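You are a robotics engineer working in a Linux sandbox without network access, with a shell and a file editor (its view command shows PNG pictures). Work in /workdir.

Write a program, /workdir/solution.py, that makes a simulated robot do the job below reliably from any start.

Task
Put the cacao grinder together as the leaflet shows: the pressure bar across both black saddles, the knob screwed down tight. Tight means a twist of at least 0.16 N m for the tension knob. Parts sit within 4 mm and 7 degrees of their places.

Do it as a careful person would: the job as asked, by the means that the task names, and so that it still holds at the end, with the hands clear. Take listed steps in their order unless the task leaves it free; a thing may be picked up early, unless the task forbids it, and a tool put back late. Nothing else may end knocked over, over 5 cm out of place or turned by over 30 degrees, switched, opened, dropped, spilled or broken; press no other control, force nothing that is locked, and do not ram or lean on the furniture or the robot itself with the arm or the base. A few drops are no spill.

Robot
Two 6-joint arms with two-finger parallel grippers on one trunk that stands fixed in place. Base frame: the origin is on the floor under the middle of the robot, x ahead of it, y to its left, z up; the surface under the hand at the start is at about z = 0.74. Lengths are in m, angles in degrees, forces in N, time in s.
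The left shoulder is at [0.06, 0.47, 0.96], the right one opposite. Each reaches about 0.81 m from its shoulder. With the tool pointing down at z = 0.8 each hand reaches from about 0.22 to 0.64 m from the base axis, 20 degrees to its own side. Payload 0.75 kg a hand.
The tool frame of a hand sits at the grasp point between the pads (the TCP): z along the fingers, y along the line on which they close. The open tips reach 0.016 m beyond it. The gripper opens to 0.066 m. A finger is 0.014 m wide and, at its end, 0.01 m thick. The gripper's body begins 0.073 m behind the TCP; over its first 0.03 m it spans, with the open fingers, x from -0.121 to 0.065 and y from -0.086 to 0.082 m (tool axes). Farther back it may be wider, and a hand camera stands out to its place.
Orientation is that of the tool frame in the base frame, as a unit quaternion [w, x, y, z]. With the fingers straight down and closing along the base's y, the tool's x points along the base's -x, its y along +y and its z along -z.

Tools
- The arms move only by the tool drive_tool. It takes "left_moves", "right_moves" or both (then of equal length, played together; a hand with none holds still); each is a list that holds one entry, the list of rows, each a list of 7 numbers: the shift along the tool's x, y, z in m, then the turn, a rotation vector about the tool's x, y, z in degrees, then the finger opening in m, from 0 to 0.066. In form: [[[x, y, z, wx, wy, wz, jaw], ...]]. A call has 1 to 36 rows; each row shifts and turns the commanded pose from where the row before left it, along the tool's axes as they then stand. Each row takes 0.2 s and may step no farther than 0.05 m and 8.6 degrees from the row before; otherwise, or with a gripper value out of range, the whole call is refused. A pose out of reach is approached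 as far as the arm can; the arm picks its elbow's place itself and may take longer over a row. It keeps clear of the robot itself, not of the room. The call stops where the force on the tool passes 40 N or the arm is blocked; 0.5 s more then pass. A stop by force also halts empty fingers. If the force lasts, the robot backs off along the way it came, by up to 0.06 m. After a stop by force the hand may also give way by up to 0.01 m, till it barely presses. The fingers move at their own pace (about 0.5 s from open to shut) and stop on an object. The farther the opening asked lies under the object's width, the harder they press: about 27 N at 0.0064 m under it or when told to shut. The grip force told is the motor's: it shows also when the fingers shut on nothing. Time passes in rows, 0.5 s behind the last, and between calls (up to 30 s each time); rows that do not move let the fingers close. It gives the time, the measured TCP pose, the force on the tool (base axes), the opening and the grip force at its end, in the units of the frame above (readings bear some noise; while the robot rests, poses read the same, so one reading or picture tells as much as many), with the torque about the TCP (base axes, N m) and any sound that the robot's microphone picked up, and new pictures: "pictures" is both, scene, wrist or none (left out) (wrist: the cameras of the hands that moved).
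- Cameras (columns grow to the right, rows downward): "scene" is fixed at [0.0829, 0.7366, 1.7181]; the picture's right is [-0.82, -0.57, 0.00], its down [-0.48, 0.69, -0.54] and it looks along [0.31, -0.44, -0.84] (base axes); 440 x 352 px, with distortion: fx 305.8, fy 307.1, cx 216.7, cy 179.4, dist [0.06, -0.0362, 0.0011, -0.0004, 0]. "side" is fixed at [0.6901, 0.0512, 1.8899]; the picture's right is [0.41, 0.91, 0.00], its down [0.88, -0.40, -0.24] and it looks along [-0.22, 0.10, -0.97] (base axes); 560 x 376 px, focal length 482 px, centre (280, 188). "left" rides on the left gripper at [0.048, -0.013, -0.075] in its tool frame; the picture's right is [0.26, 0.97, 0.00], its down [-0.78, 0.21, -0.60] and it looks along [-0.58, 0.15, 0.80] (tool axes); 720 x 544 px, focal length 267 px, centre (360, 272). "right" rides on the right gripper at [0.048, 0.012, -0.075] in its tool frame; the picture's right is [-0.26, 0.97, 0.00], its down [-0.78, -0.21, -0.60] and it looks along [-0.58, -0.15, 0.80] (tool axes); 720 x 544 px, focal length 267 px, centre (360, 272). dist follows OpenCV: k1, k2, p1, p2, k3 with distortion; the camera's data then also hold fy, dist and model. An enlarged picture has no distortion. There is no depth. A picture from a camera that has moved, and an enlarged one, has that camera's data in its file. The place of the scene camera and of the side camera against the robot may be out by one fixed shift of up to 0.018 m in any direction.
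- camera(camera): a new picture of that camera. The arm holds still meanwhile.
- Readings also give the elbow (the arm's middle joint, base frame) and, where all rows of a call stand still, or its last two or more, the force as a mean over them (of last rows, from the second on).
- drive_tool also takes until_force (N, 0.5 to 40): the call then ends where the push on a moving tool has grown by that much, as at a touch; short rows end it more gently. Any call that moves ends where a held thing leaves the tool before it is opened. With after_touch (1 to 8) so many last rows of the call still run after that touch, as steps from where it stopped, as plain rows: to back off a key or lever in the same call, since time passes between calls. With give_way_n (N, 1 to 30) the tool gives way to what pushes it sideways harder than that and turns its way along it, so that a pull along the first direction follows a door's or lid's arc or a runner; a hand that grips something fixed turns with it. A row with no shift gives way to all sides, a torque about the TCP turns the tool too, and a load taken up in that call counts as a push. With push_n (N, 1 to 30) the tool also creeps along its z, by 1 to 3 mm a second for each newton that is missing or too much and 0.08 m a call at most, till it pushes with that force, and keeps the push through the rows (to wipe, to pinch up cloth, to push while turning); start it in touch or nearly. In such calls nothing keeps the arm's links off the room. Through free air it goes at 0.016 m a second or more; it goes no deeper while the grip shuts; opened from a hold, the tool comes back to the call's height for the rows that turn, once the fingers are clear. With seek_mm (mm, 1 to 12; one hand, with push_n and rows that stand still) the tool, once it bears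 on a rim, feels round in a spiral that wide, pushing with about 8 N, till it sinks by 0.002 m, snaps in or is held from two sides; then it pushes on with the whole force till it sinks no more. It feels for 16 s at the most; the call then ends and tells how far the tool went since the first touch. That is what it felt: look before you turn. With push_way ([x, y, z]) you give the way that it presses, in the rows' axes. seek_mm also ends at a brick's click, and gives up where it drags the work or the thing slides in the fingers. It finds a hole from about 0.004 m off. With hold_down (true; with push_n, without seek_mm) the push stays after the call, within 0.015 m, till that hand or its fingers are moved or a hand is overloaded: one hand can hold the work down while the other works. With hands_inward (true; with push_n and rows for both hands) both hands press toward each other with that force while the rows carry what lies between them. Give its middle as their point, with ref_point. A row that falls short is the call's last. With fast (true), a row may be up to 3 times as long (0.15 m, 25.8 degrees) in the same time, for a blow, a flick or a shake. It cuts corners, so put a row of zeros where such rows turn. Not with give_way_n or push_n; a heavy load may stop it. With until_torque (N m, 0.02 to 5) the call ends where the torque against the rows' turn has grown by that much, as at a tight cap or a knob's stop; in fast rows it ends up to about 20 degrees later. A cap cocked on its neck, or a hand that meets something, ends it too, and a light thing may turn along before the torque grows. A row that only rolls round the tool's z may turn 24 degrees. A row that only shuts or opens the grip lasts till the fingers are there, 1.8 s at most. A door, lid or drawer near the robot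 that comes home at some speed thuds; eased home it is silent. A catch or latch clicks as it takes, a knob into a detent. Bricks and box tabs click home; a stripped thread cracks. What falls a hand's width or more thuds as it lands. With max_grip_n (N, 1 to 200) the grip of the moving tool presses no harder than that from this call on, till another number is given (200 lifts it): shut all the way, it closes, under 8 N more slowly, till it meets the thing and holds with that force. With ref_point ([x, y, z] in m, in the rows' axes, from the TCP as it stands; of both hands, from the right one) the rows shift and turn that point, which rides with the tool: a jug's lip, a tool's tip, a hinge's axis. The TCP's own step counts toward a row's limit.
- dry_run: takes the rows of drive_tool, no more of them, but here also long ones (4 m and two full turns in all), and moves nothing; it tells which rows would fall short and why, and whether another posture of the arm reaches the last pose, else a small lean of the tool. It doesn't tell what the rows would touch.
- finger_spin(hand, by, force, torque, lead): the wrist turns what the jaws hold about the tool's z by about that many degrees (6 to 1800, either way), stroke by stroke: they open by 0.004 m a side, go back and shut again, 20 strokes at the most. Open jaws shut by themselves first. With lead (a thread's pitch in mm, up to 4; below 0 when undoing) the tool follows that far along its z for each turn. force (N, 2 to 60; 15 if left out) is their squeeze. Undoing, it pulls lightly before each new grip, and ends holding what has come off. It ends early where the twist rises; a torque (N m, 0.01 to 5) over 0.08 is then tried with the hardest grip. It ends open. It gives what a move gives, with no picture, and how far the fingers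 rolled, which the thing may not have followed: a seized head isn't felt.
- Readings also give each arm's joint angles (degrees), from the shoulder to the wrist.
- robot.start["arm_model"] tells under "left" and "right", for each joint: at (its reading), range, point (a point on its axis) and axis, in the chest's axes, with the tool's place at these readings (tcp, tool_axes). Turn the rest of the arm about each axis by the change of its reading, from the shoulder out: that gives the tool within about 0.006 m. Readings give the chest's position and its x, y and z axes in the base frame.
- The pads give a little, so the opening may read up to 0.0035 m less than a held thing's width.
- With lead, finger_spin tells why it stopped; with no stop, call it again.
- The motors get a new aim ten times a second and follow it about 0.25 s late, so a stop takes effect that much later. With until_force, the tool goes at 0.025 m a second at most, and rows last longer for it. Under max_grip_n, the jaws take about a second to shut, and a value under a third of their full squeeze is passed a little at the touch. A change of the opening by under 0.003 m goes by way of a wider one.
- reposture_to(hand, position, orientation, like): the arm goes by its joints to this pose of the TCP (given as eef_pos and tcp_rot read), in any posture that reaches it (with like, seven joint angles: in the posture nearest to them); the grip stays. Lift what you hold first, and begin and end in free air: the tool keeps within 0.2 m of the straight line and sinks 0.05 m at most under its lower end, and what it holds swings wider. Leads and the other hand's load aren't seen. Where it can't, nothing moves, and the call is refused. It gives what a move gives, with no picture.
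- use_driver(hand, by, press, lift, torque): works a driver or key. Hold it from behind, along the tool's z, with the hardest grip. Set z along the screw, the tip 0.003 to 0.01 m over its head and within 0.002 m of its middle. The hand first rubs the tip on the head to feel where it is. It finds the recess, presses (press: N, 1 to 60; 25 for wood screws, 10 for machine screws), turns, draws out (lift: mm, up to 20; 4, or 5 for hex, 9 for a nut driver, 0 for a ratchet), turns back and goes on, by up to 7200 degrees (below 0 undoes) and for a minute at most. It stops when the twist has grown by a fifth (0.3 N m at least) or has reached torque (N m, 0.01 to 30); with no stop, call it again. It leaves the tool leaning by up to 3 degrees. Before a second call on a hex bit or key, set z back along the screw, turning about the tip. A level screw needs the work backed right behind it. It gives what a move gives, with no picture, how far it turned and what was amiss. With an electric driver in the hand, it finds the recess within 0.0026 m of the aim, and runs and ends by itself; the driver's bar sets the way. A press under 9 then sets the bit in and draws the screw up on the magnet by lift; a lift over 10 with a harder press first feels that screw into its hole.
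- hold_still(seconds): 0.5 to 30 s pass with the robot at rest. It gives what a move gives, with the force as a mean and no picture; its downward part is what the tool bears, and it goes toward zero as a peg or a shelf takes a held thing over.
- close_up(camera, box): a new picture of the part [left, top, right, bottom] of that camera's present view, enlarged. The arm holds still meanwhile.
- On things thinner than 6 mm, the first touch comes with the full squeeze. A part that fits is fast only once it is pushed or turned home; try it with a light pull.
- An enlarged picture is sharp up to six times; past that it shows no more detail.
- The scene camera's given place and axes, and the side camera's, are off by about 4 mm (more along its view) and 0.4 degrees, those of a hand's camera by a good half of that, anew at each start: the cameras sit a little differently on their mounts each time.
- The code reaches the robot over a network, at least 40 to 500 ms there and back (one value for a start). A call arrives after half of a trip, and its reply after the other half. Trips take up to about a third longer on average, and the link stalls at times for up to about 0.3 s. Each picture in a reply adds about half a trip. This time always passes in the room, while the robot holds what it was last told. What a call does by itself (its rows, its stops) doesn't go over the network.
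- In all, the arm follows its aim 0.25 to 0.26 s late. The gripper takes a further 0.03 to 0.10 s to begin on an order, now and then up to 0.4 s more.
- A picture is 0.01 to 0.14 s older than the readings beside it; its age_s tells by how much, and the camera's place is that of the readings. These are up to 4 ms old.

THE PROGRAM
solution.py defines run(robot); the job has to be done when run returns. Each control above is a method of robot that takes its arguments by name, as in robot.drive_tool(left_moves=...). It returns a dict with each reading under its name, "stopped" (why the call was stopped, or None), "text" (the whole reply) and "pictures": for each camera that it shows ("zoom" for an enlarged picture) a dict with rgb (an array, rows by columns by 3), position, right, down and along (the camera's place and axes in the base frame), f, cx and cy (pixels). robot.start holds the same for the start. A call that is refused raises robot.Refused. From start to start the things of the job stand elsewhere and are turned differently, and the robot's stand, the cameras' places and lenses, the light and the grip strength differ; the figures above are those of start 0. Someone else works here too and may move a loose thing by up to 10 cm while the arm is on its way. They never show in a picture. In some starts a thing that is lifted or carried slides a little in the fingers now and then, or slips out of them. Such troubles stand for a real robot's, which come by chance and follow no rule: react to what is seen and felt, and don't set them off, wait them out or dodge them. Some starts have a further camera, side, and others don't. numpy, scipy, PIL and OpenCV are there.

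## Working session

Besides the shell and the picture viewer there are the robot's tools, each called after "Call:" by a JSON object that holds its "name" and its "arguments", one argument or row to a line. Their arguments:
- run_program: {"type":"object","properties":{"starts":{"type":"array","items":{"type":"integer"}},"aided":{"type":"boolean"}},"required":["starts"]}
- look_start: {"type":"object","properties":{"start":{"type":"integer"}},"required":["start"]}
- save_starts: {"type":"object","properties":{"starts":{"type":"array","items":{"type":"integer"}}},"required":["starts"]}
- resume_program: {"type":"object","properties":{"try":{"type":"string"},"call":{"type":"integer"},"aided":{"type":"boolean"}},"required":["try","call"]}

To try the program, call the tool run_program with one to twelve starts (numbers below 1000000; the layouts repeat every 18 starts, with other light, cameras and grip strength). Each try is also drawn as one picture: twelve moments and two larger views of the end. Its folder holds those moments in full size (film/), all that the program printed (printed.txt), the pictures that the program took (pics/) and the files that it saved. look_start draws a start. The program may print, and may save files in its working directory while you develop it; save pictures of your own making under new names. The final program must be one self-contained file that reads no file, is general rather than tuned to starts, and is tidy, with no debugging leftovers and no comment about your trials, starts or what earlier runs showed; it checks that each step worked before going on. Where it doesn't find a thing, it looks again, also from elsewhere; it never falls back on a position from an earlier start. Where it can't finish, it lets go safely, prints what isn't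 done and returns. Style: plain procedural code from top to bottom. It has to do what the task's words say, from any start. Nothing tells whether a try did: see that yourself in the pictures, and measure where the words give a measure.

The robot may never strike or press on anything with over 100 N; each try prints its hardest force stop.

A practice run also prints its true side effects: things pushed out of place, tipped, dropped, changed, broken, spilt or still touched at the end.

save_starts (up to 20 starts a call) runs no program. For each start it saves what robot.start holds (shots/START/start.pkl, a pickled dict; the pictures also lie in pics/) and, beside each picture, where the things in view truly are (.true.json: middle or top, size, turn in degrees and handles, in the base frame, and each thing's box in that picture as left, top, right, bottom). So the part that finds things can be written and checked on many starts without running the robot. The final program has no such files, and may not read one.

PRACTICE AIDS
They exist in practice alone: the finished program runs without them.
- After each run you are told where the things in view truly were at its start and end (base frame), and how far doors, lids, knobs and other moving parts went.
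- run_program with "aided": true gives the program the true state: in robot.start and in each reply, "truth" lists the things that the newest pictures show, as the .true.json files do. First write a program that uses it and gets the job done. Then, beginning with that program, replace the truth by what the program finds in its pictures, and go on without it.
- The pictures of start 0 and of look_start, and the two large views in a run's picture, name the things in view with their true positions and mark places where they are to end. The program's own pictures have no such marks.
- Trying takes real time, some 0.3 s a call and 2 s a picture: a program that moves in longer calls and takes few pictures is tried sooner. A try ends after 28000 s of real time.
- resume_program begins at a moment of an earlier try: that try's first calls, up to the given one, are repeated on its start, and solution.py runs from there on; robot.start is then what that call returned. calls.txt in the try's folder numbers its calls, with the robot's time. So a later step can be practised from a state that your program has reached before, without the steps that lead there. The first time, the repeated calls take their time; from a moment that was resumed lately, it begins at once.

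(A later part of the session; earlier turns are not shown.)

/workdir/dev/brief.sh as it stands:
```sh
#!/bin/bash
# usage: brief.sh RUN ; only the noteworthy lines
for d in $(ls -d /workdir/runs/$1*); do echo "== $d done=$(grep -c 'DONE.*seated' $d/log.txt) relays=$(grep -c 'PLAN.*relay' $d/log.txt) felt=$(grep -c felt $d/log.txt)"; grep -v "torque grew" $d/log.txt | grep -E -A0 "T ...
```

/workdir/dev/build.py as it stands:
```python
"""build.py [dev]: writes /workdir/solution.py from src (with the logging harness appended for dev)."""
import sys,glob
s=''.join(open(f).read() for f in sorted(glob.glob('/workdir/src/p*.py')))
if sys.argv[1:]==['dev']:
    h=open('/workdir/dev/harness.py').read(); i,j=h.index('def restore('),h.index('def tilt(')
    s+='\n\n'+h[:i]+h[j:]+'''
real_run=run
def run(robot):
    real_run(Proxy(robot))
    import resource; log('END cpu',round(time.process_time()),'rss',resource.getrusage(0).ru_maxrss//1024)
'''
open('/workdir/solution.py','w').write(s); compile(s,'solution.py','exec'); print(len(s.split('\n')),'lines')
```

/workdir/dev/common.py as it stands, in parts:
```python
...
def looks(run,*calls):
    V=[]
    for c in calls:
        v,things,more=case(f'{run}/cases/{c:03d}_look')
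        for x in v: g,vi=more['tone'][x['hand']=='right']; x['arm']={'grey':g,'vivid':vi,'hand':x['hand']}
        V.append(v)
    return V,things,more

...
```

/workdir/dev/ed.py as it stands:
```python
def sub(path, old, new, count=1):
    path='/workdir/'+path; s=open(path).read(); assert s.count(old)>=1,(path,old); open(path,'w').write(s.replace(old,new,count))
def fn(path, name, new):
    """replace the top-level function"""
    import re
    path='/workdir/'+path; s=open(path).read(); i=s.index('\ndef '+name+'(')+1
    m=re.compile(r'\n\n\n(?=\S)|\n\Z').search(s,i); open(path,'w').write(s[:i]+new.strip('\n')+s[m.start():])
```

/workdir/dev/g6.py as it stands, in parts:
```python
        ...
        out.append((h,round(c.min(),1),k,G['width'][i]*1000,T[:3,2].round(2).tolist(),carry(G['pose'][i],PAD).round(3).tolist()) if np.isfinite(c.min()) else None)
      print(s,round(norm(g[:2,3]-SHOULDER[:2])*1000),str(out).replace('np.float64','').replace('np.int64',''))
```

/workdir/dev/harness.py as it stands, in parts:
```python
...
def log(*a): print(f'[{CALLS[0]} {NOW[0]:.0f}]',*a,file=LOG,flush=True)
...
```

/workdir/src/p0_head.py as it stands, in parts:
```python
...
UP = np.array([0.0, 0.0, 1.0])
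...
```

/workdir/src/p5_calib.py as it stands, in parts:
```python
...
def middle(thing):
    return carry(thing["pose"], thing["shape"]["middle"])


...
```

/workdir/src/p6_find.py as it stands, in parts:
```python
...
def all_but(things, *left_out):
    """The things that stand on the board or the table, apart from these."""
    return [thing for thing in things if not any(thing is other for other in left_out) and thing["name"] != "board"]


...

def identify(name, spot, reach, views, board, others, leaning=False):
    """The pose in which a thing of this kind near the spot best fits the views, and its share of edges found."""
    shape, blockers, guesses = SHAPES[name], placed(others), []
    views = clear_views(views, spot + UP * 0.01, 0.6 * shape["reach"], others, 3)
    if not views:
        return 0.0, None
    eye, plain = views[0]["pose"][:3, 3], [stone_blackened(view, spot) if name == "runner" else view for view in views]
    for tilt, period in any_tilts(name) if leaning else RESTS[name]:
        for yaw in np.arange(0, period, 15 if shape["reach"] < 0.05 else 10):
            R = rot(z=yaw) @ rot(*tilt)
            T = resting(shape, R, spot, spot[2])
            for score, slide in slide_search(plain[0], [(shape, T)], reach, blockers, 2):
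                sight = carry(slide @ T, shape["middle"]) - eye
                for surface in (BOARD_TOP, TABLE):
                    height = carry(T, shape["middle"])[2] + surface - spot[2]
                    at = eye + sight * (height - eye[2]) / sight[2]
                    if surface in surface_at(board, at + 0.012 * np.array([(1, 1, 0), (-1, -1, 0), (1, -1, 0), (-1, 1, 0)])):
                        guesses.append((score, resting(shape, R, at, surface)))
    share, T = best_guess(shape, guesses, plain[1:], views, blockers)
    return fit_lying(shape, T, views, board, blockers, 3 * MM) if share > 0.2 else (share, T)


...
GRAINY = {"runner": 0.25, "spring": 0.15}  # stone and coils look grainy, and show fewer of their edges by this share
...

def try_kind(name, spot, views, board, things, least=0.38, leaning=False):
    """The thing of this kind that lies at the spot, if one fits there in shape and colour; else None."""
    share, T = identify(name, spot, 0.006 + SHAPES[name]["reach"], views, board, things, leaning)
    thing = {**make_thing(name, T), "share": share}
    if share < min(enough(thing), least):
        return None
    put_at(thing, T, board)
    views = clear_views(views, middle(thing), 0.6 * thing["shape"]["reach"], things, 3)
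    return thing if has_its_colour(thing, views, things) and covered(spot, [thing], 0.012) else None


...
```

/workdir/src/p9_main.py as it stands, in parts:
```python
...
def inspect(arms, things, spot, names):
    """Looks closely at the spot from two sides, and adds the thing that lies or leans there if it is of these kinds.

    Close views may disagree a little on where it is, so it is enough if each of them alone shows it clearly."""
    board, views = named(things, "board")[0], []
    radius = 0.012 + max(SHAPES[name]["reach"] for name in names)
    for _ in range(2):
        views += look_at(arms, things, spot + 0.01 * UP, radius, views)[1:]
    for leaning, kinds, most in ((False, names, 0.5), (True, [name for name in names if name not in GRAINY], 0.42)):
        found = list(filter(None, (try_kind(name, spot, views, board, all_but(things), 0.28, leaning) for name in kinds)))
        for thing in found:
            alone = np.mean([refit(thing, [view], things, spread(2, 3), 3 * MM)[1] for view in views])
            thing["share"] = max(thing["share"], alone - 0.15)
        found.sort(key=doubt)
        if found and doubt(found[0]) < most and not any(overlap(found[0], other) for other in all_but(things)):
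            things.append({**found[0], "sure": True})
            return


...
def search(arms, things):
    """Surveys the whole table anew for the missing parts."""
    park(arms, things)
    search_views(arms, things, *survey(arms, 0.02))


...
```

```bash
cd /workdir; python - <<'E'
import sys; sys.path.insert(0,'dev')
from ed import sub,fn
sub('src/p6_find.py','def identify(name, spot, reach, views, board, others, leaning=False):','def identify(name, spot, reach, views, board, others, leaning=False, step=15):')
sub('src/p6_find.py','np.arange(0, period, 15 if shape["reach"] < 0.05 else 10)','np.arange(0, period, step if shape["reach"] < 0.05 else step / 1.5)')
sub('src/p6_find.py','def try_kind(name, spot, views, board, things, least=0.38, leaning=False):','def try_kind(name, spot, views, board, things, least=0.38, leaning=False, step=15):')
sub('src/p6_find.py','views, board, things, leaning)','views, board, things, leaning, step)')
sub('src/p9_main.py','''    for leaning, kinds, most in ((False, names, 0.5), (True, [name for name in names if name not in GRAINY], 0.42)):
        found = list(filter(None, (try_kind(name, spot, views, board, all_but(things), 0.28, leaning) for name in kinds)))
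''','''    for leaning, step, kinds, most in ((False, 6, names, 0.5), (True, 15, sorted(set(names) - set(GRAINY)), 0.42)):
        found = list(filter(None, (try_kind(name, spot, views, board, all_but(things), 0.28, leaning, step) for name in kinds)))
''')
E
python dev/lint.py; cat > /tmp/t.py <<'E'
exec(open('/workdir/dev/common.py').read())
import re
for f in sorted(glob.glob('/workdir/runs/05[1347]*/log.txt')):
    L=open(f).read().split('\n'); run=f.split('/')[-2]
    for i,l in enumerate(L):
        if 'INSPECT' in l:
            calls=[int(re.match(r'\[(\d+)',x)[1]) for x in L[:i] if 'look_at' in x][-2:]
            names=eval(re.search(r"\['.*?'\]",l)[0])
            if '-> []' in l and run!='054_start116' and int(calls[0])>200: continue
            V,things,more=looks(run,*calls); it=iter(V); n=len(things)
            look_at=lambda *a:next(it); t0=time.time()
            inspect(None,things,more['point']-0.01*UP,names)
            print(run,l[l.index('INSPECT')+8:].replace('array','').replace('np.float64',''),'NOW',[(t['name'],(middle(t)*1000).round(),round(float(t['share']),2)) for t in things[n:]],round(time.time()-t0,1))
E
timeout 500 python /tmp/t.py 2>&1 | cut -c1-200
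```

```text
unused top ['run'] dupes []
keys once ['down', 'along', 'position', 'cx', 'cy', 'stopped', 'ij', 'stable', 'zoom', 'turned in the hand', 'not carried', 'jammed', 'not tight', 'not found', 'out of reach']
long []
051_start105 [355. 334. 754.] ['runner'] -> [('runner', ([355., 333., 780.]), (0.51))] NOW [('runner', array([355., 333., 780.]), 0.51)] 1.4
051_start106 [433. 432. 754.] ['ring'] -> [('ring', ([433., 432., 758.]), (0.73))] NOW [('ring', array([433., 432., 758.]), 0.73)] 1.1
051_start106 [365. 474. 754.] ['runner'] -> [('runner', ([366., 474., 780.]), (0.38))] NOW [('runner', array([366., 474., 780.]), 0.38)] 1.2
051_start107 [388. 563. 754.] ['runner'] -> [('runner', ([388., 563., 780.]), (0.39))] NOW [('runner', array([388., 563., 780.]), 0.39)] 1.2
051_start122 [396. -43. 754.] ['bar'] -> [('bar', ([394., -42., 759.]), (0.57))] NOW [('bar', array([394., -42., 759.]), 0.57)] 1.0
051_start122 [377. 463. 754.] ['runner'] -> [('runner', ([378., 462., 780.]), (0.49))] NOW [('runner', array([378., 462., 780.]), 0.49)] 1.2
053_start111 [300.  71. 754.] ['bar'] -> [('bar', ([301.,  72., 759.]), (0.63))] NOW [('bar', array([301.,  72., 759.]), 0.63)] 1.0
053_start111 [288. 320. 754.] ['runner'] -> [('runner', ([289., 319., 780.]), (0.44))] NOW [('runner', array([289., 319., 780.]), 0.44)] 1.1
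053_start111 [402. 546. 754.] ['runner'] -> [('runner', ([403., 545., 780.]), (0.41))] NOW [('runner', array([403., 545., 780.]), 0.41)] 1.2
053_start111 [616. 174. 740.] ['seat'] -> [('seat', ([615., 173., 752.]), (0.69))] NOW [('seat', array([615., 173., 752.]), 0.69)] 1.0
053_start111 [367. 486. 754.] ['runner'] -> [('runner', ([368., 486., 780.]), (0.42))] NOW [('runner', array([368., 486., 780.]), 0.42)] 1.3
053_start112 [315. 627. 754.] ['runner'] -> [('runner', ([317., 628., 780.]), (0.45))] NOW [('runner', array([317., 628., 780.]), 0.46)] 1.1
053_start113 [384. 424. 754.] ['runner'] -> [('runner', ([385., 423., 780.]), (0.36))] NOW [('runner', array([385., 423., 780.]), 0.36)] 1.2
053_start113 [397. 702. 740.] ['runner'] -> [('runner', ([397., 702., 766.]), (0.36))] NOW [('runner', array([397., 702., 766.]), 0.36)] 1.1
053_start114 [388. 697. 754.] ['runner'] -> [('runner', ([389., 697., 780.]), (0.48))] NOW [('runner', array([389., 697., 780.]), 0.48)] 1.2
053_start115 [341. 437. 754.] ['seat'] -> [('seat', ([340., 438., 761.]), (0.88))] NOW [('seat', array([340., 438., 761.]), 0.88)] 0.8
053_start115 [443. 751. 740.] ['runner'] -> [('runner', ([446., 788., 766.]), (0.48))] NOW [('runner', array([446., 788., 766.]), 0.48)] 1.2
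054_start109 [ 529. -272.  740.] ['scraper'] -> [('scraper', ([ 530., -272.,  747.]), (0.54))] NOW [('scraper', array([ 530., -272.,  747.]), 0.54)] 1.5
054_start109 [ 530. -272.  740.] ['scraper'] -> [('scraper', ([ 530., -272.,  752.]), (0.65))] NOW [('scraper', array([ 530., -272.,  752.]), 0.65)] 1.4
054_start112 [315. 627. 754.] ['runner'] -> [('runner', ([317., 628., 780.]), (0.48))] NOW [('runner', array([317., 628., 780.]), 0.48)] 1.1
054_start112 [403. 629. 754.] ['runner'] -> [('runner', ([403., 630., 780.]), (0.49))] NOW [('runner', array([403., 630., 780.]), 0.49)] 1.1
054_start113 [398. 701. 740.] ['runner'] -> [('runner', ([397., 701., 766.]), (0.37))] NOW [('runner', array([397., 701., 766.]), 0.37)] 1.4
054_start116 [325. 634. 754.] ['runner'] -> [('runner', ([325., 635., 780.]), (0.39))] NOW [('runner', array([325., 635., 780.]), 0.39)] 1.2
054_start116 [293. -17. 754.] ['saddle'] -> [] NOW [('saddle', array([289.,   2., 773.]), 0.87)] 1.3
054_start116 [512. 745. 740.] ['saddle'] -> [] NOW [] 5.3
054_start116 [287.  94. 740.] ['saddle'] -> [] NOW [] 5.1
054_start116 [311. 670. 754.] ['saddle'] -> [] NOW [] 5.4
054_start116 [ 596. -101.  740.] ['saddle'] -> [] NOW [] 5.7
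054_start116 [ 563. -101.  740.] ['saddle'] -> [] NOW [] 5.3
054_start116 [290. 265. 740.] ['saddle'] -> [] NOW [] 5.0
054_start116 [398. -95. 740.] ['saddle'] -> [] NOW [] 5.2
054_start117 [345. 578. 754.] ['runner'] -> [('runner', ([346., 578., 780.]), (0.45))] NOW [('runner', array([346., 578., 780.]), 0.45)] 1.2
054_start117 [ 623. -257.  740.] ['scraper'] -> [('scraper', ([ 622., -257.,  755.]), (0.69))] NOW [('scraper', array([ 622., -257.,  755.]), 0.69)] 1.5
057_start116 [325. 634. 754.] ['runner'] -> [('runner', ([326., 634., 780.]), (0.39))] NOW [('runner', array([326., 634., 780.]), 0.39)] 1.3
057_start116 [293. -17. 754.] ['saddle'] -> [] NOW [('saddle', array([289.,   1., 773.]), 0.76)] 1.5
057_start116 [287.  91. 740.] ['saddle'] -> [] NOW [] 6.2
057_start116 [491. 748. 740.] ['saddle'] -> [] NOW [] 5.2
057_start116 [311. 670. 754.] ['saddle'] -> [] NOW [] 5.7
057_start116 [293. -17. 754.] ['saddle'] -> [('saddle', ([290.,   1., 773.]), (0.78))] NOW [('saddle', array([290.,   1., 773.]), 0.78)] 1.4
057_start117 [345. 578. 754.] ['runner'] -> [('runner', ([346., 578., 780.]), (0.45))] NOW [('runner', array([346., 578., 780.]), 0.45)] 1.2
057_start117 [ 623. -257.  740.] ['scraper'] -> [('scraper', ([ 622., -257.,  754.]), (0.67))] NOW [('scraper', array([ 622., -257.,  754.]), 0.67)] 1.4
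057_start201 [616. 174. 740.] ['seat'] -> [('seat', ([616., 175., 752.]), (0.76))] NOW [('seat', array([616., 175., 752.]), 0.76)] 1.0
057_start201 [402. 545. 754.] ['runner'] -> [('runner', ([402., 545., 780.]), (0.46))] NOW [('runner', array([402., 546., 780.]), 0.46)] 1.1
057_start203 [396. 700. 740.] ['runner'] -> [('runner', ([396., 701., 766.]), (0.4))] NOW [('runner', array([396., 701., 766.]), 0.4)] 1.1
057_start205 [444. 751. 740.] ['runner'] -> [('runner', ([447., 784., 766.]), (0.45))] NOW [('runner', array([447., 784., 766.]), 0.44)] 1.1
```

```bash
cd /workdir; cp -r src bak/src_ctx17; python dev/build.py dev
```

```text
2979 lines
```

Call:
{"name": "run_program", "arguments": {
  "starts": [208,120,121,123,125],
  "aided": true
}}

```text
start 208: the program ran to its end; ended at 1689 s after 1028 calls; force stops 0; side effects: none; picture: runs/058_start208/film.png
truly, at the start (base frame, m): grinder base middle [0.512, 0.11, 0.858], turned -90.0 degrees; grinder drum middle [0.557, 0.406, 0.79], turned -139.0 degrees; thrust ring middle [0.425, -0.031, 0.758], turned 1.0 degrees; runner cradle middle [0.583, -0.109, 0.783], turned 5.0 degrees; stone runner middle [0.373, 0.273, 0.78], turned -85.0 degrees; runner saddle middle [0.314, -0.135, 0.773], turned -109.0 degrees; drum scraper middle [0.396, -0.277, 0.759], turned 134.0 degrees; spring seat middle [0.675, 0.14, 0.744], turned -19.0 degrees; stone runner middle [0.393, 0.614, 0.766], turned 73.0 degrees; runner saddle middle [0.46, -0.337, 0.748], turned 1.0 degrees; drum scraper middle [0.4, -0.089, 0.759], turned 58.0 degrees; spring seat middle [0.306, 0.132, 0.758], turned 146.0 degrees; pressure bar middle [0.358, -0.16, 0.759], turned -90.0 degrees; pressure spring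 middle [0.305, 0.476, 0.764], turned 115.0 degrees; tension knob middle [0.485, -0.236, 0.766], turned -94.0 degrees; green cutting board middle [0.473, 0.11, 0.747], turned -90.0 degrees
truly, at the end (base frame, m): grinder base middle [0.427, 0.143, 0.858], turned -92.0 degrees; grinder drum middle [0.428, 0.143, 0.864], turned 123.0 degrees; thrust ring middle [0.428, 0.143, 0.882], turned -118.0 degrees; runner cradle middle [0.428, 0.143, 0.874], turned 88.0 degrees; stone runner middle [0.426, 0.094, 0.866], turned 88.0 degrees; runner saddle middle [0.43, 0.194, 0.889], turned -92.0 degrees; drum scraper middle [0.491, 0.141, 0.881], turned -2.0 degrees; spring seat middle [0.428, 0.143, 0.922], turned -47.0 degrees; stone runner middle [0.429, 0.194, 0.866], turned -92.0 degrees; runner saddle middle [0.427, 0.092, 0.889], turned 88.0 degrees; drum scraper middle [0.366, 0.145, 0.881], turned 178.0 degrees; spring seat middle [0.428, 0.143, 0.95], turned -6.0 degrees; pressure bar middle [0.428, 0.143, 0.913], turned -92.0 degrees; pressure spring middle [0.426, 0.142, 0.936], turned -80.0 degrees; tension knob middle [0.428, 0.143, 0.967], turned 73.0 degrees; runner rest middle [0.358, 0.41, 0.759], turned -90.0 degrees
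The grinder is put together and its knob is tight.

start 120: the program ran to its end; ended at 3257 s after 2096 calls; force stops 0; side effects: none; picture: runs/058_start120/film.png
truly, at the start (base frame, m): grinder base middle [0.511, 0.306, 0.858], turned -91.0 degrees; grinder drum middle [0.598, 0.547, 0.79], turned 2.0 degrees; thrust ring middle [0.36, 0.3, 0.758], turned 151.0 degrees; runner cradle middle [0.543, 0.107, 0.783], turned 94.0 degrees; stone runner middle [0.324, 0.471, 0.78], turned -136.0 degrees; runner saddle middle [0.344, 0.192, 0.773], turned 40.0 degrees; drum scraper middle [0.3, 0.047, 0.759], turned 176.0 degrees; spring seat middle [0.393, 0.492, 0.758], turned 139.0 degrees; stone runner middle [0.401, 0.696, 0.78], turned -154.0 degrees; runner saddle middle [0.411, 0.033, 0.773], turned -91.0 degrees; drum scraper middle [0.566, -0.163, 0.745], turned -37.0 degrees; spring seat middle [0.395, 0.116, 0.758], turned 1.0 degrees; pressure bar middle [0.351, 0.039, 0.759], turned -91.0 degrees; pressure spring middle [0.322, 0.715, 0.764], turned 88.0 degrees; tension knob middle [0.419, -0.067, 0.766], turned -27.0 degrees; scraper holder middle [0.549, -0.055, 0.774], turned -91.0 degrees
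truly, at the end (base frame, m): grinder base middle [0.515, 0.304, 0.858], turned -91.0 degrees; grinder drum middle [0.516, 0.303, 0.864], turned 5.0 degrees; thrust ring middle [0.514, 0.304, 0.882], turned -138.0 degrees; runner cradle middle [0.515, 0.303, 0.874], turned 90.0 degrees; stone runner middle [0.515, 0.355, 0.866], turned -91.0 degrees; runner saddle middle [0.514, 0.25, 0.889], turned 90.0 degrees; drum scraper middle [0.576, 0.286, 0.845], turned -6.0 degrees; spring seat middle [0.393, 0.492, 0.758], turned 139.0 degrees; stone runner middle [0.515, 0.251, 0.866], turned -91.0 degrees; runner saddle middle [0.515, 0.354, 0.889], turned -91.0 degrees; drum scraper middle [0.578, 0.303, 0.888], turned -1.0 degrees; spring seat middle [0.395, 0.116, 0.758], turned 1.0 degrees; pressure bar middle [0.351, 0.039, 0.759], turned -91.0 degrees; pressure spring middle [0.322, 0.715, 0.764], turned 88.0 degrees; tension knob middle [0.419, -0.067, 0.766], turned -27.0 degrees; runner rest middle [0.363, 0.609, 0.759], turned -91.0 degrees
Not done: these parts are not fitted: scraper, bar, seat, spring, seat, knob

start 121: the program ran to its end; ended at 1415 s after 894 calls; force stops 0; side effects: none; picture: runs/058_start121/film.png
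truly, at the start (base frame, m): grinder base middle [0.467, 0.265, 0.858], turned -90.0 degrees; grinder drum middle [0.451, 0.489, 0.79], turned 175.0 degrees; thrust ring middle [0.315, 0.441, 0.758], turned 176.0 degrees; runner cradle middle [0.479, 0.033, 0.783], turned -177.0 degrees; stone runner middle [0.301, 0.671, 0.78], turned 49.0 degrees; runner saddle middle [0.361, 0.099, 0.773], turned -46.0 degrees; drum scraper middle [0.519, -0.162, 0.757], turned -64.0 degrees; spring seat middle [0.288, 0.167, 0.758], turned 176.0 degrees; stone runner middle [0.393, 0.667, 0.78], turned 39.0 degrees; runner saddle middle [0.395, -0.093, 0.773], turned -6.0 degrees; drum scraper middle [0.569, -0.177, 0.779], turned 150.0 degrees; spring seat middle [0.299, 0.215, 0.758], turned -159.0 degrees; pressure bar middle [0.316, -0.084, 0.759], turned -78.0 degrees; pressure spring middle [0.288, 0.091, 0.764], turned 125.0 degrees; tension knob middle [0.604, 0.192, 0.766], turned -9.0 degrees; scraper holder middle [0.514, -0.095, 0.774], turned -90.0 degrees
truly, at the end (base frame, m): grinder base middle [0.423, 0.28, 0.858], turned -93.0 degrees; grinder drum middle [0.423, 0.28, 0.864], turned 180.0 degrees; thrust ring middle [0.423, 0.281, 0.882], turned -13.0 degrees; runner cradle middle [0.423, 0.28, 0.874], turned -91.0 degrees; stone runner middle [0.425, 0.331, 0.866], turned -91.0 degrees; runner saddle middle [0.425, 0.332, 0.889], turned 89.0 degrees; drum scraper middle [0.36, 0.281, 0.881], turned -1.0 degrees; spring seat middle [0.423, 0.28, 0.95], turned 7.0 degrees; stone runner middle [0.423, 0.23, 0.866], turned 89.0 degrees; runner saddle middle [0.423, 0.228, 0.889], turned -91.0 degrees; drum scraper middle [0.486, 0.279, 0.881], turned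 179.0 degrees; spring seat middle [0.423, 0.28, 0.922], turned -148.0 degrees; pressure bar middle [0.423, 0.28, 0.913], turned 88.0 degrees; pressure spring middle [0.424, 0.281, 0.936], turned 134.0 degrees; tension knob middle [0.423, 0.28, 0.967], turned -19.0 degrees; runner rest middle [0.311, 0.565, 0.759], turned -90.0 degrees
The grinder is put together and its knob is tight.

start 123: the program ran to its end; ended at 1923 s after 1012 calls; force stops 0; side effects: none; picture: runs/058_start123/film.png
truly, at the start (base frame, m): grinder base middle [0.512, 0.21, 0.858], turned -90.0 degrees; grinder drum middle [0.541, 0.488, 0.79], turned 115.0 degrees; thrust ring middle [0.318, 0.177, 0.758], turned 160.0 degrees; runner cradle middle [0.57, -0.019, 0.783], turned -101.0 degrees; stone runner middle [0.343, 0.323, 0.78], turned 125.0 degrees; runner saddle middle [0.675, 0.154, 0.759], turned 96.0 degrees; drum scraper middle [0.617, -0.179, 0.759], turned -25.0 degrees; spring seat middle [0.3, 0.123, 0.758], turned -79.0 degrees; stone runner middle [0.326, 0.408, 0.78], turned 89.0 degrees; runner saddle middle [0.452, -0.164, 0.773], turned 127.0 degrees; drum scraper middle [0.41, -0.08, 0.759], turned -177.0 degrees; spring seat middle [0.38, 0.16, 0.758], turned 40.0 degrees; pressure bar middle [0.358, -0.06, 0.759], turned -90.0 degrees; tension knob middle [0.339, 0.053, 0.766], turned -78.0 degrees; scraper holder middle [0.558, -0.15, 0.774], turned -90.0 degrees; green cutting board middle [0.473, 0.21, 0.747], turned -90.0 degrees
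truly, at the end (base frame, m): grinder base middle [0.469, 0.262, 0.858], turned -96.0 degrees; grinder drum middle [0.47, 0.262, 0.864], turned 113.0 degrees; thrust ring middle [0.471, 0.261, 0.882], turned -179.0 degrees; runner cradle middle [0.47, 0.262, 0.874], turned -97.0 degrees; stone runner middle [0.477, 0.311, 0.866], turned 83.0 degrees; runner saddle middle [0.464, 0.211, 0.889], turned -97.0 degrees; drum scraper middle [0.532, 0.254, 0.881], turned -9.0 degrees; spring seat middle [0.47, 0.261, 0.922], turned 7.0 degrees; stone runner middle [0.464, 0.212, 0.866], turned -96.0 degrees; runner saddle middle [0.477, 0.311, 0.889], turned 83.0 degrees; drum scraper middle [0.408, 0.27, 0.881], turned 172.0 degrees; spring seat middle [0.47, 0.262, 0.95], turned -156.0 degrees; pressure bar middle [0.47, 0.262, 0.913], turned -95.0 degrees; pressure spring middle [0.47, 0.261, 0.936], turned 64.0 degrees; tension knob middle [0.47, 0.262, 0.967], turned -128.0 degrees; runner rest middle [0.358, 0.51, 0.759], turned -90.0 degrees
The grinder is put together and its knob is tight.

start 125: the program ran to its end; ended at 2006 s after 1143 calls; force stops 1, the hardest at 40 N; side effects: none; picture: runs/058_start125/film.png
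truly, at the start (base frame, m): grinder base middle [0.511, 0.16, 0.858], turned -90.0 degrees; grinder drum middle [0.557, 0.395, 0.79], turned -162.0 degrees; thrust ring middle [0.366, 0.174, 0.758], turned -54.0 degrees; runner cradle middle [0.581, -0.069, 0.783], turned -5.0 degrees; stone runner middle [0.386, 0.561, 0.78], turned -87.0 degrees; runner saddle middle [0.414, 0.012, 0.773], turned 101.0 degrees; drum scraper middle [0.594, -0.263, 0.779], turned -177.0 degrees; spring seat middle [0.297, 0.015, 0.758], turned -180.0 degrees; stone runner middle [0.356, 0.42, 0.784], turned -90.0 degrees; runner saddle middle [0.468, -0.088, 0.773], turned -101.0 degrees; drum scraper middle [0.336, -0.208, 0.764], turned -34.0 degrees; spring seat middle [0.37, 0.06, 0.758], turned -111.0 degrees; pressure bar middle [0.357, -0.11, 0.759], turned -90.0 degrees; pressure spring middle [0.334, 0.361, 0.764], turned -127.0 degrees; tension knob middle [0.465, -0.238, 0.766], turned -118.0 degrees; scraper holder middle [0.557, -0.199, 0.774], turned -90.0 degrees
truly, at the end (base frame, m): grinder base middle [0.512, 0.16, 0.858], turned -90.0 degrees; grinder drum middle [0.513, 0.16, 0.864], turned 144.0 degrees; thrust ring middle [0.512, 0.161, 0.882], turned -132.0 degrees; runner cradle middle [0.512, 0.16, 0.874], turned -88.0 degrees; stone runner middle [0.51, 0.211, 0.866], turned 92.0 degrees; runner saddle middle [0.51, 0.211, 0.889], turned -88.0 degrees; drum scraper middle [0.45, 0.158, 0.881], turned 2.0 degrees; spring seat middle [0.513, 0.16, 0.95], turned -72.0 degrees; stone runner middle [0.513, 0.11, 0.866], turned -88.0 degrees; runner saddle middle [0.513, 0.11, 0.889], turned 91.0 degrees; drum scraper middle [0.575, 0.162, 0.881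], turned 2.0 degrees; spring seat middle [0.513, 0.16, 0.922], turned -157.0 degrees; pressure bar middle [0.512, 0.16, 0.913], turned -88.0 degrees; pressure spring middle [0.513, 0.159, 0.936], turned 68.0 degrees; tension knob middle [0.512, 0.16, 0.967], turned -134.0 degrees; runner rest middle [0.355, 0.46, 0.759], turned -91.0 degrees
The grinder is put together and its knob is tight.
```

```bash
cd /workdir; bash dev/brief.sh 058 130 | grep -v -E "DONE [a-z]+   \[|sank and bears|INSPECT.*runner"
```

```text
== /workdir/runs/058_start120 done=8 relays=1 felt=34
[161 202] INSPECT [366. 299. 754.] ['ring'] -> [('ring', array([368., 299., 758.]), np.float64(0.72))]
[189 261] BIG AGAIN drum True [-74.4  51.1  -1. ] [-0.  -0.   0.9]
[189 261] TROUBLE drum not there  [523, 597, 790, 0, 1.0]
[483 710]  NOT HOME 7.2
[535 776] FOUND [] missing ['scraper']
[624 931]  NOT HOME 0.9
[643 970]  NOT HOME 1.2
[665 1010]  NOT HOME 1.6
[684 1047]  NOT HOME 1.8
[684 1047] LAY DOWN
[706 1084] BIG AGAIN base True [ 1.1 -0.1  0. ] [ 0.2 -0.  -0.1]
[720 1098] FOUND ['scra [330 197] 0.79'] missing ['scraper']
[720 1098] TROUBLE scraper stuck  [323, 197, 759, 85, 0.0]
[755 1164]  NOT HOME 1.7
[775 1201]  NOT HOME 1.4
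[796 1238]  NOT HOME 1.3
[827 1290]  NOT HOME 1.8
[827 1290] LAY DOWN
[849 1325] BIG AGAIN base True [ 0.7 -0.4 -0.5] [0.  0.  0.3]
[851 1327] TROUBLE scraper stuck  [557, 627, 759, 85, 0.0]
[888 1395]  NOT HOME 0.7
[912 1438]  NOT HOME 2.4
[932 1476]  NOT HOME 2.2
[953 1516]  NOT HOME 2.8
[953 1516] LAY DOWN
[975 1552] BIG AGAIN base True [ 0.3 -0.1  0.4] [ 0.  -0.  -0.1]
[989 1566] FOUND ['scra [330 197] 0.78'] missing ['scraper']
[989 1566] TROUBLE scraper stuck  [323, 198, 759, 85, 0.0]
[1022 1628]  NOT HOME 3.0
[1044 1667]  NOT HOME 3.1
[1063 1704]  NOT HOME 1.6
[1087 1747]  NOT HOME 1.5
[1087 1747] LAY DOWN
[1109 1782] BIG AGAIN base True [ 0.1 -0.5  0.1] [-0.1  0.1 -0.8]
[1111 1784] TROUBLE scraper stuck  [558, 626, 759, 85, 0.0]
[1141 1843]  NOT HOME 4.2
[1161 1880]  NOT HOME 1.6
[1182 1919]  NOT HOME 2.8
[1224 1988] TROUBLE scraper lies otherwise  [574, 330, 877, 22, -1.0]
[1260 2046]  NOT HOME 2.1
[1286 2090]  NOT HOME 2.8
[1305 2125]  NOT HOME 3.0
[1325 2161]  NOT HOME 3.3
[1325 2161] LAY DOWN
[1347 2195] BIG AGAIN base True [ 0.2 -0.7 -0.6] [-0.1  0.1  0.2]
[1349 2197] TROUBLE scraper stuck  [558, 625, 759, 85, 0.0]
[1387 2268]  NOT HOME 2.3
[1411 2309]  NOT HOME 0.9
[1435 2352]  NOT HOME 3.1
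[1454 2388]  NOT HOME 3.6
[1454 2388] LAY DOWN
[1476 2423] BIG AGAIN base True [1.3 0.6 0.9] [ 0.2 -0.1  1.1]
[1478 2425] TROUBLE scraper stuck  [322, 197, 759, 85, 0.0]
[1515 2493]  NOT HOME 1.4
[1536 2536]  NOT HOME 4.1
[1558 2575]  NOT HOME 3.0
[1584 2620]  NOT HOME 4.7
[1584 2620] LAY DOWN
[1606 2657] BIG AGAIN base True [ 0.2 -0.6 -0.2] [-0.1  0.  -0.8]
[1608 2659] TROUBLE scraper stuck  [323, 198, 759, 85, -1.0]
[1639 2727]  NOT HOME 1.8
[1695 2805] SQUARE -0.8 -> -1.2 33
[1832 2953] FOUND [] missing ['scraper']
[1965 3106] FOUND [] missing ['scraper']
[2096 3257] FOUND [] missing ['scraper']
[2096 3257] GAVE UP scraper
[2096 3257] END cpu 353 rss 588
== /workdir/runs/058_start121 done=14 relays=4 felt=0
[149 187] INSPECT [ 516. -164.  740.] ['scraper'] -> [('scraper', array([ 516., -166.,  757.]), np.float64(0.77))]
[149 187] PULL [-43.47  11.65   0.  ] 52
[176 248] BIG AGAIN base True [ 0.6  0.2 -0.6] [-0.   0.  -2.8]
[287 448] BIG AGAIN cradle True [-63.1   4.1  -0.4] [-0.   0.   0.1]
[287 448] TROUBLE cradle not there  [416, 36, 783, 0, -177.0]
[565 864] TROUBLE scraper not there  [562, -197, 745, 85, 158.0]
[644 975] SQUARE -0.7 -> -1.3 6
[892 1409] SCREW None [ -0.    0.1 200.6] [  0.4  -0.  -16.2]
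[894 1415] END cpu 218 rss 547
== /workdir/runs/058_start123 done=14 relays=2 felt=0
[165 244] PULL [-32.5   56.29   0.  ] 45
[194 326] BIG AGAIN base True [-0.2  0.2 -0.6] [ 0.1 -0.  -5.6]
[375 678] TROUBLE runner not there  [349, 387, 780, 76, 178.0]
[733 1334] SQUARE 1.9 -> -0.5 68
[1010 1916] SCREW None [ -0.2  -0.2 200.8] [ -0.3  -0.1 165. ]
[1012 1923] END cpu 221 rss 571
== /workdir/runs/058_start125 done=14 relays=5 felt=2
[691 1227] SQUARE -1.2 -> -0.7 6
[1037 1826] STOPPED drive_tool stopped in row 1 (left hand): the force on the tool passed its limit at 40 N (the readings are from
[1141 2001] SCREW None [  0.5   0.1 201.2] [  0.2   0.2 154.1]
[1143 2006] END cpu 226 rss 564
== /workdir/runs/058_start208 done=14 relays=7 felt=2
[176 261] PULL [-82.1  22.    0. ] -53
[199 333] BIG AGAIN base True [ 0.8  0.1 -1. ] [-0.1 -0.  -1.4]
[245 409] STOPPED drive_tool stopped in row 10 (left hand): the held thing left the tool; the commanded pose is now the measured o
[273 446] INSPECT [310. 135. 754.] ['seat'] -> [('seat', array([310., 135., 758.]), np.float64(0.67))]
[273 446] TROUBLE seat slipped  [307, 132, 758, 0, 138.0]
[731 1171] SQUARE -1.2 -> -1.0 6
[1026 1684] SCREW None [  0.2   0.7 201.4] [ -0.2  -0.5 147.5]
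[1028 1689] END cpu 310 rss 583
```

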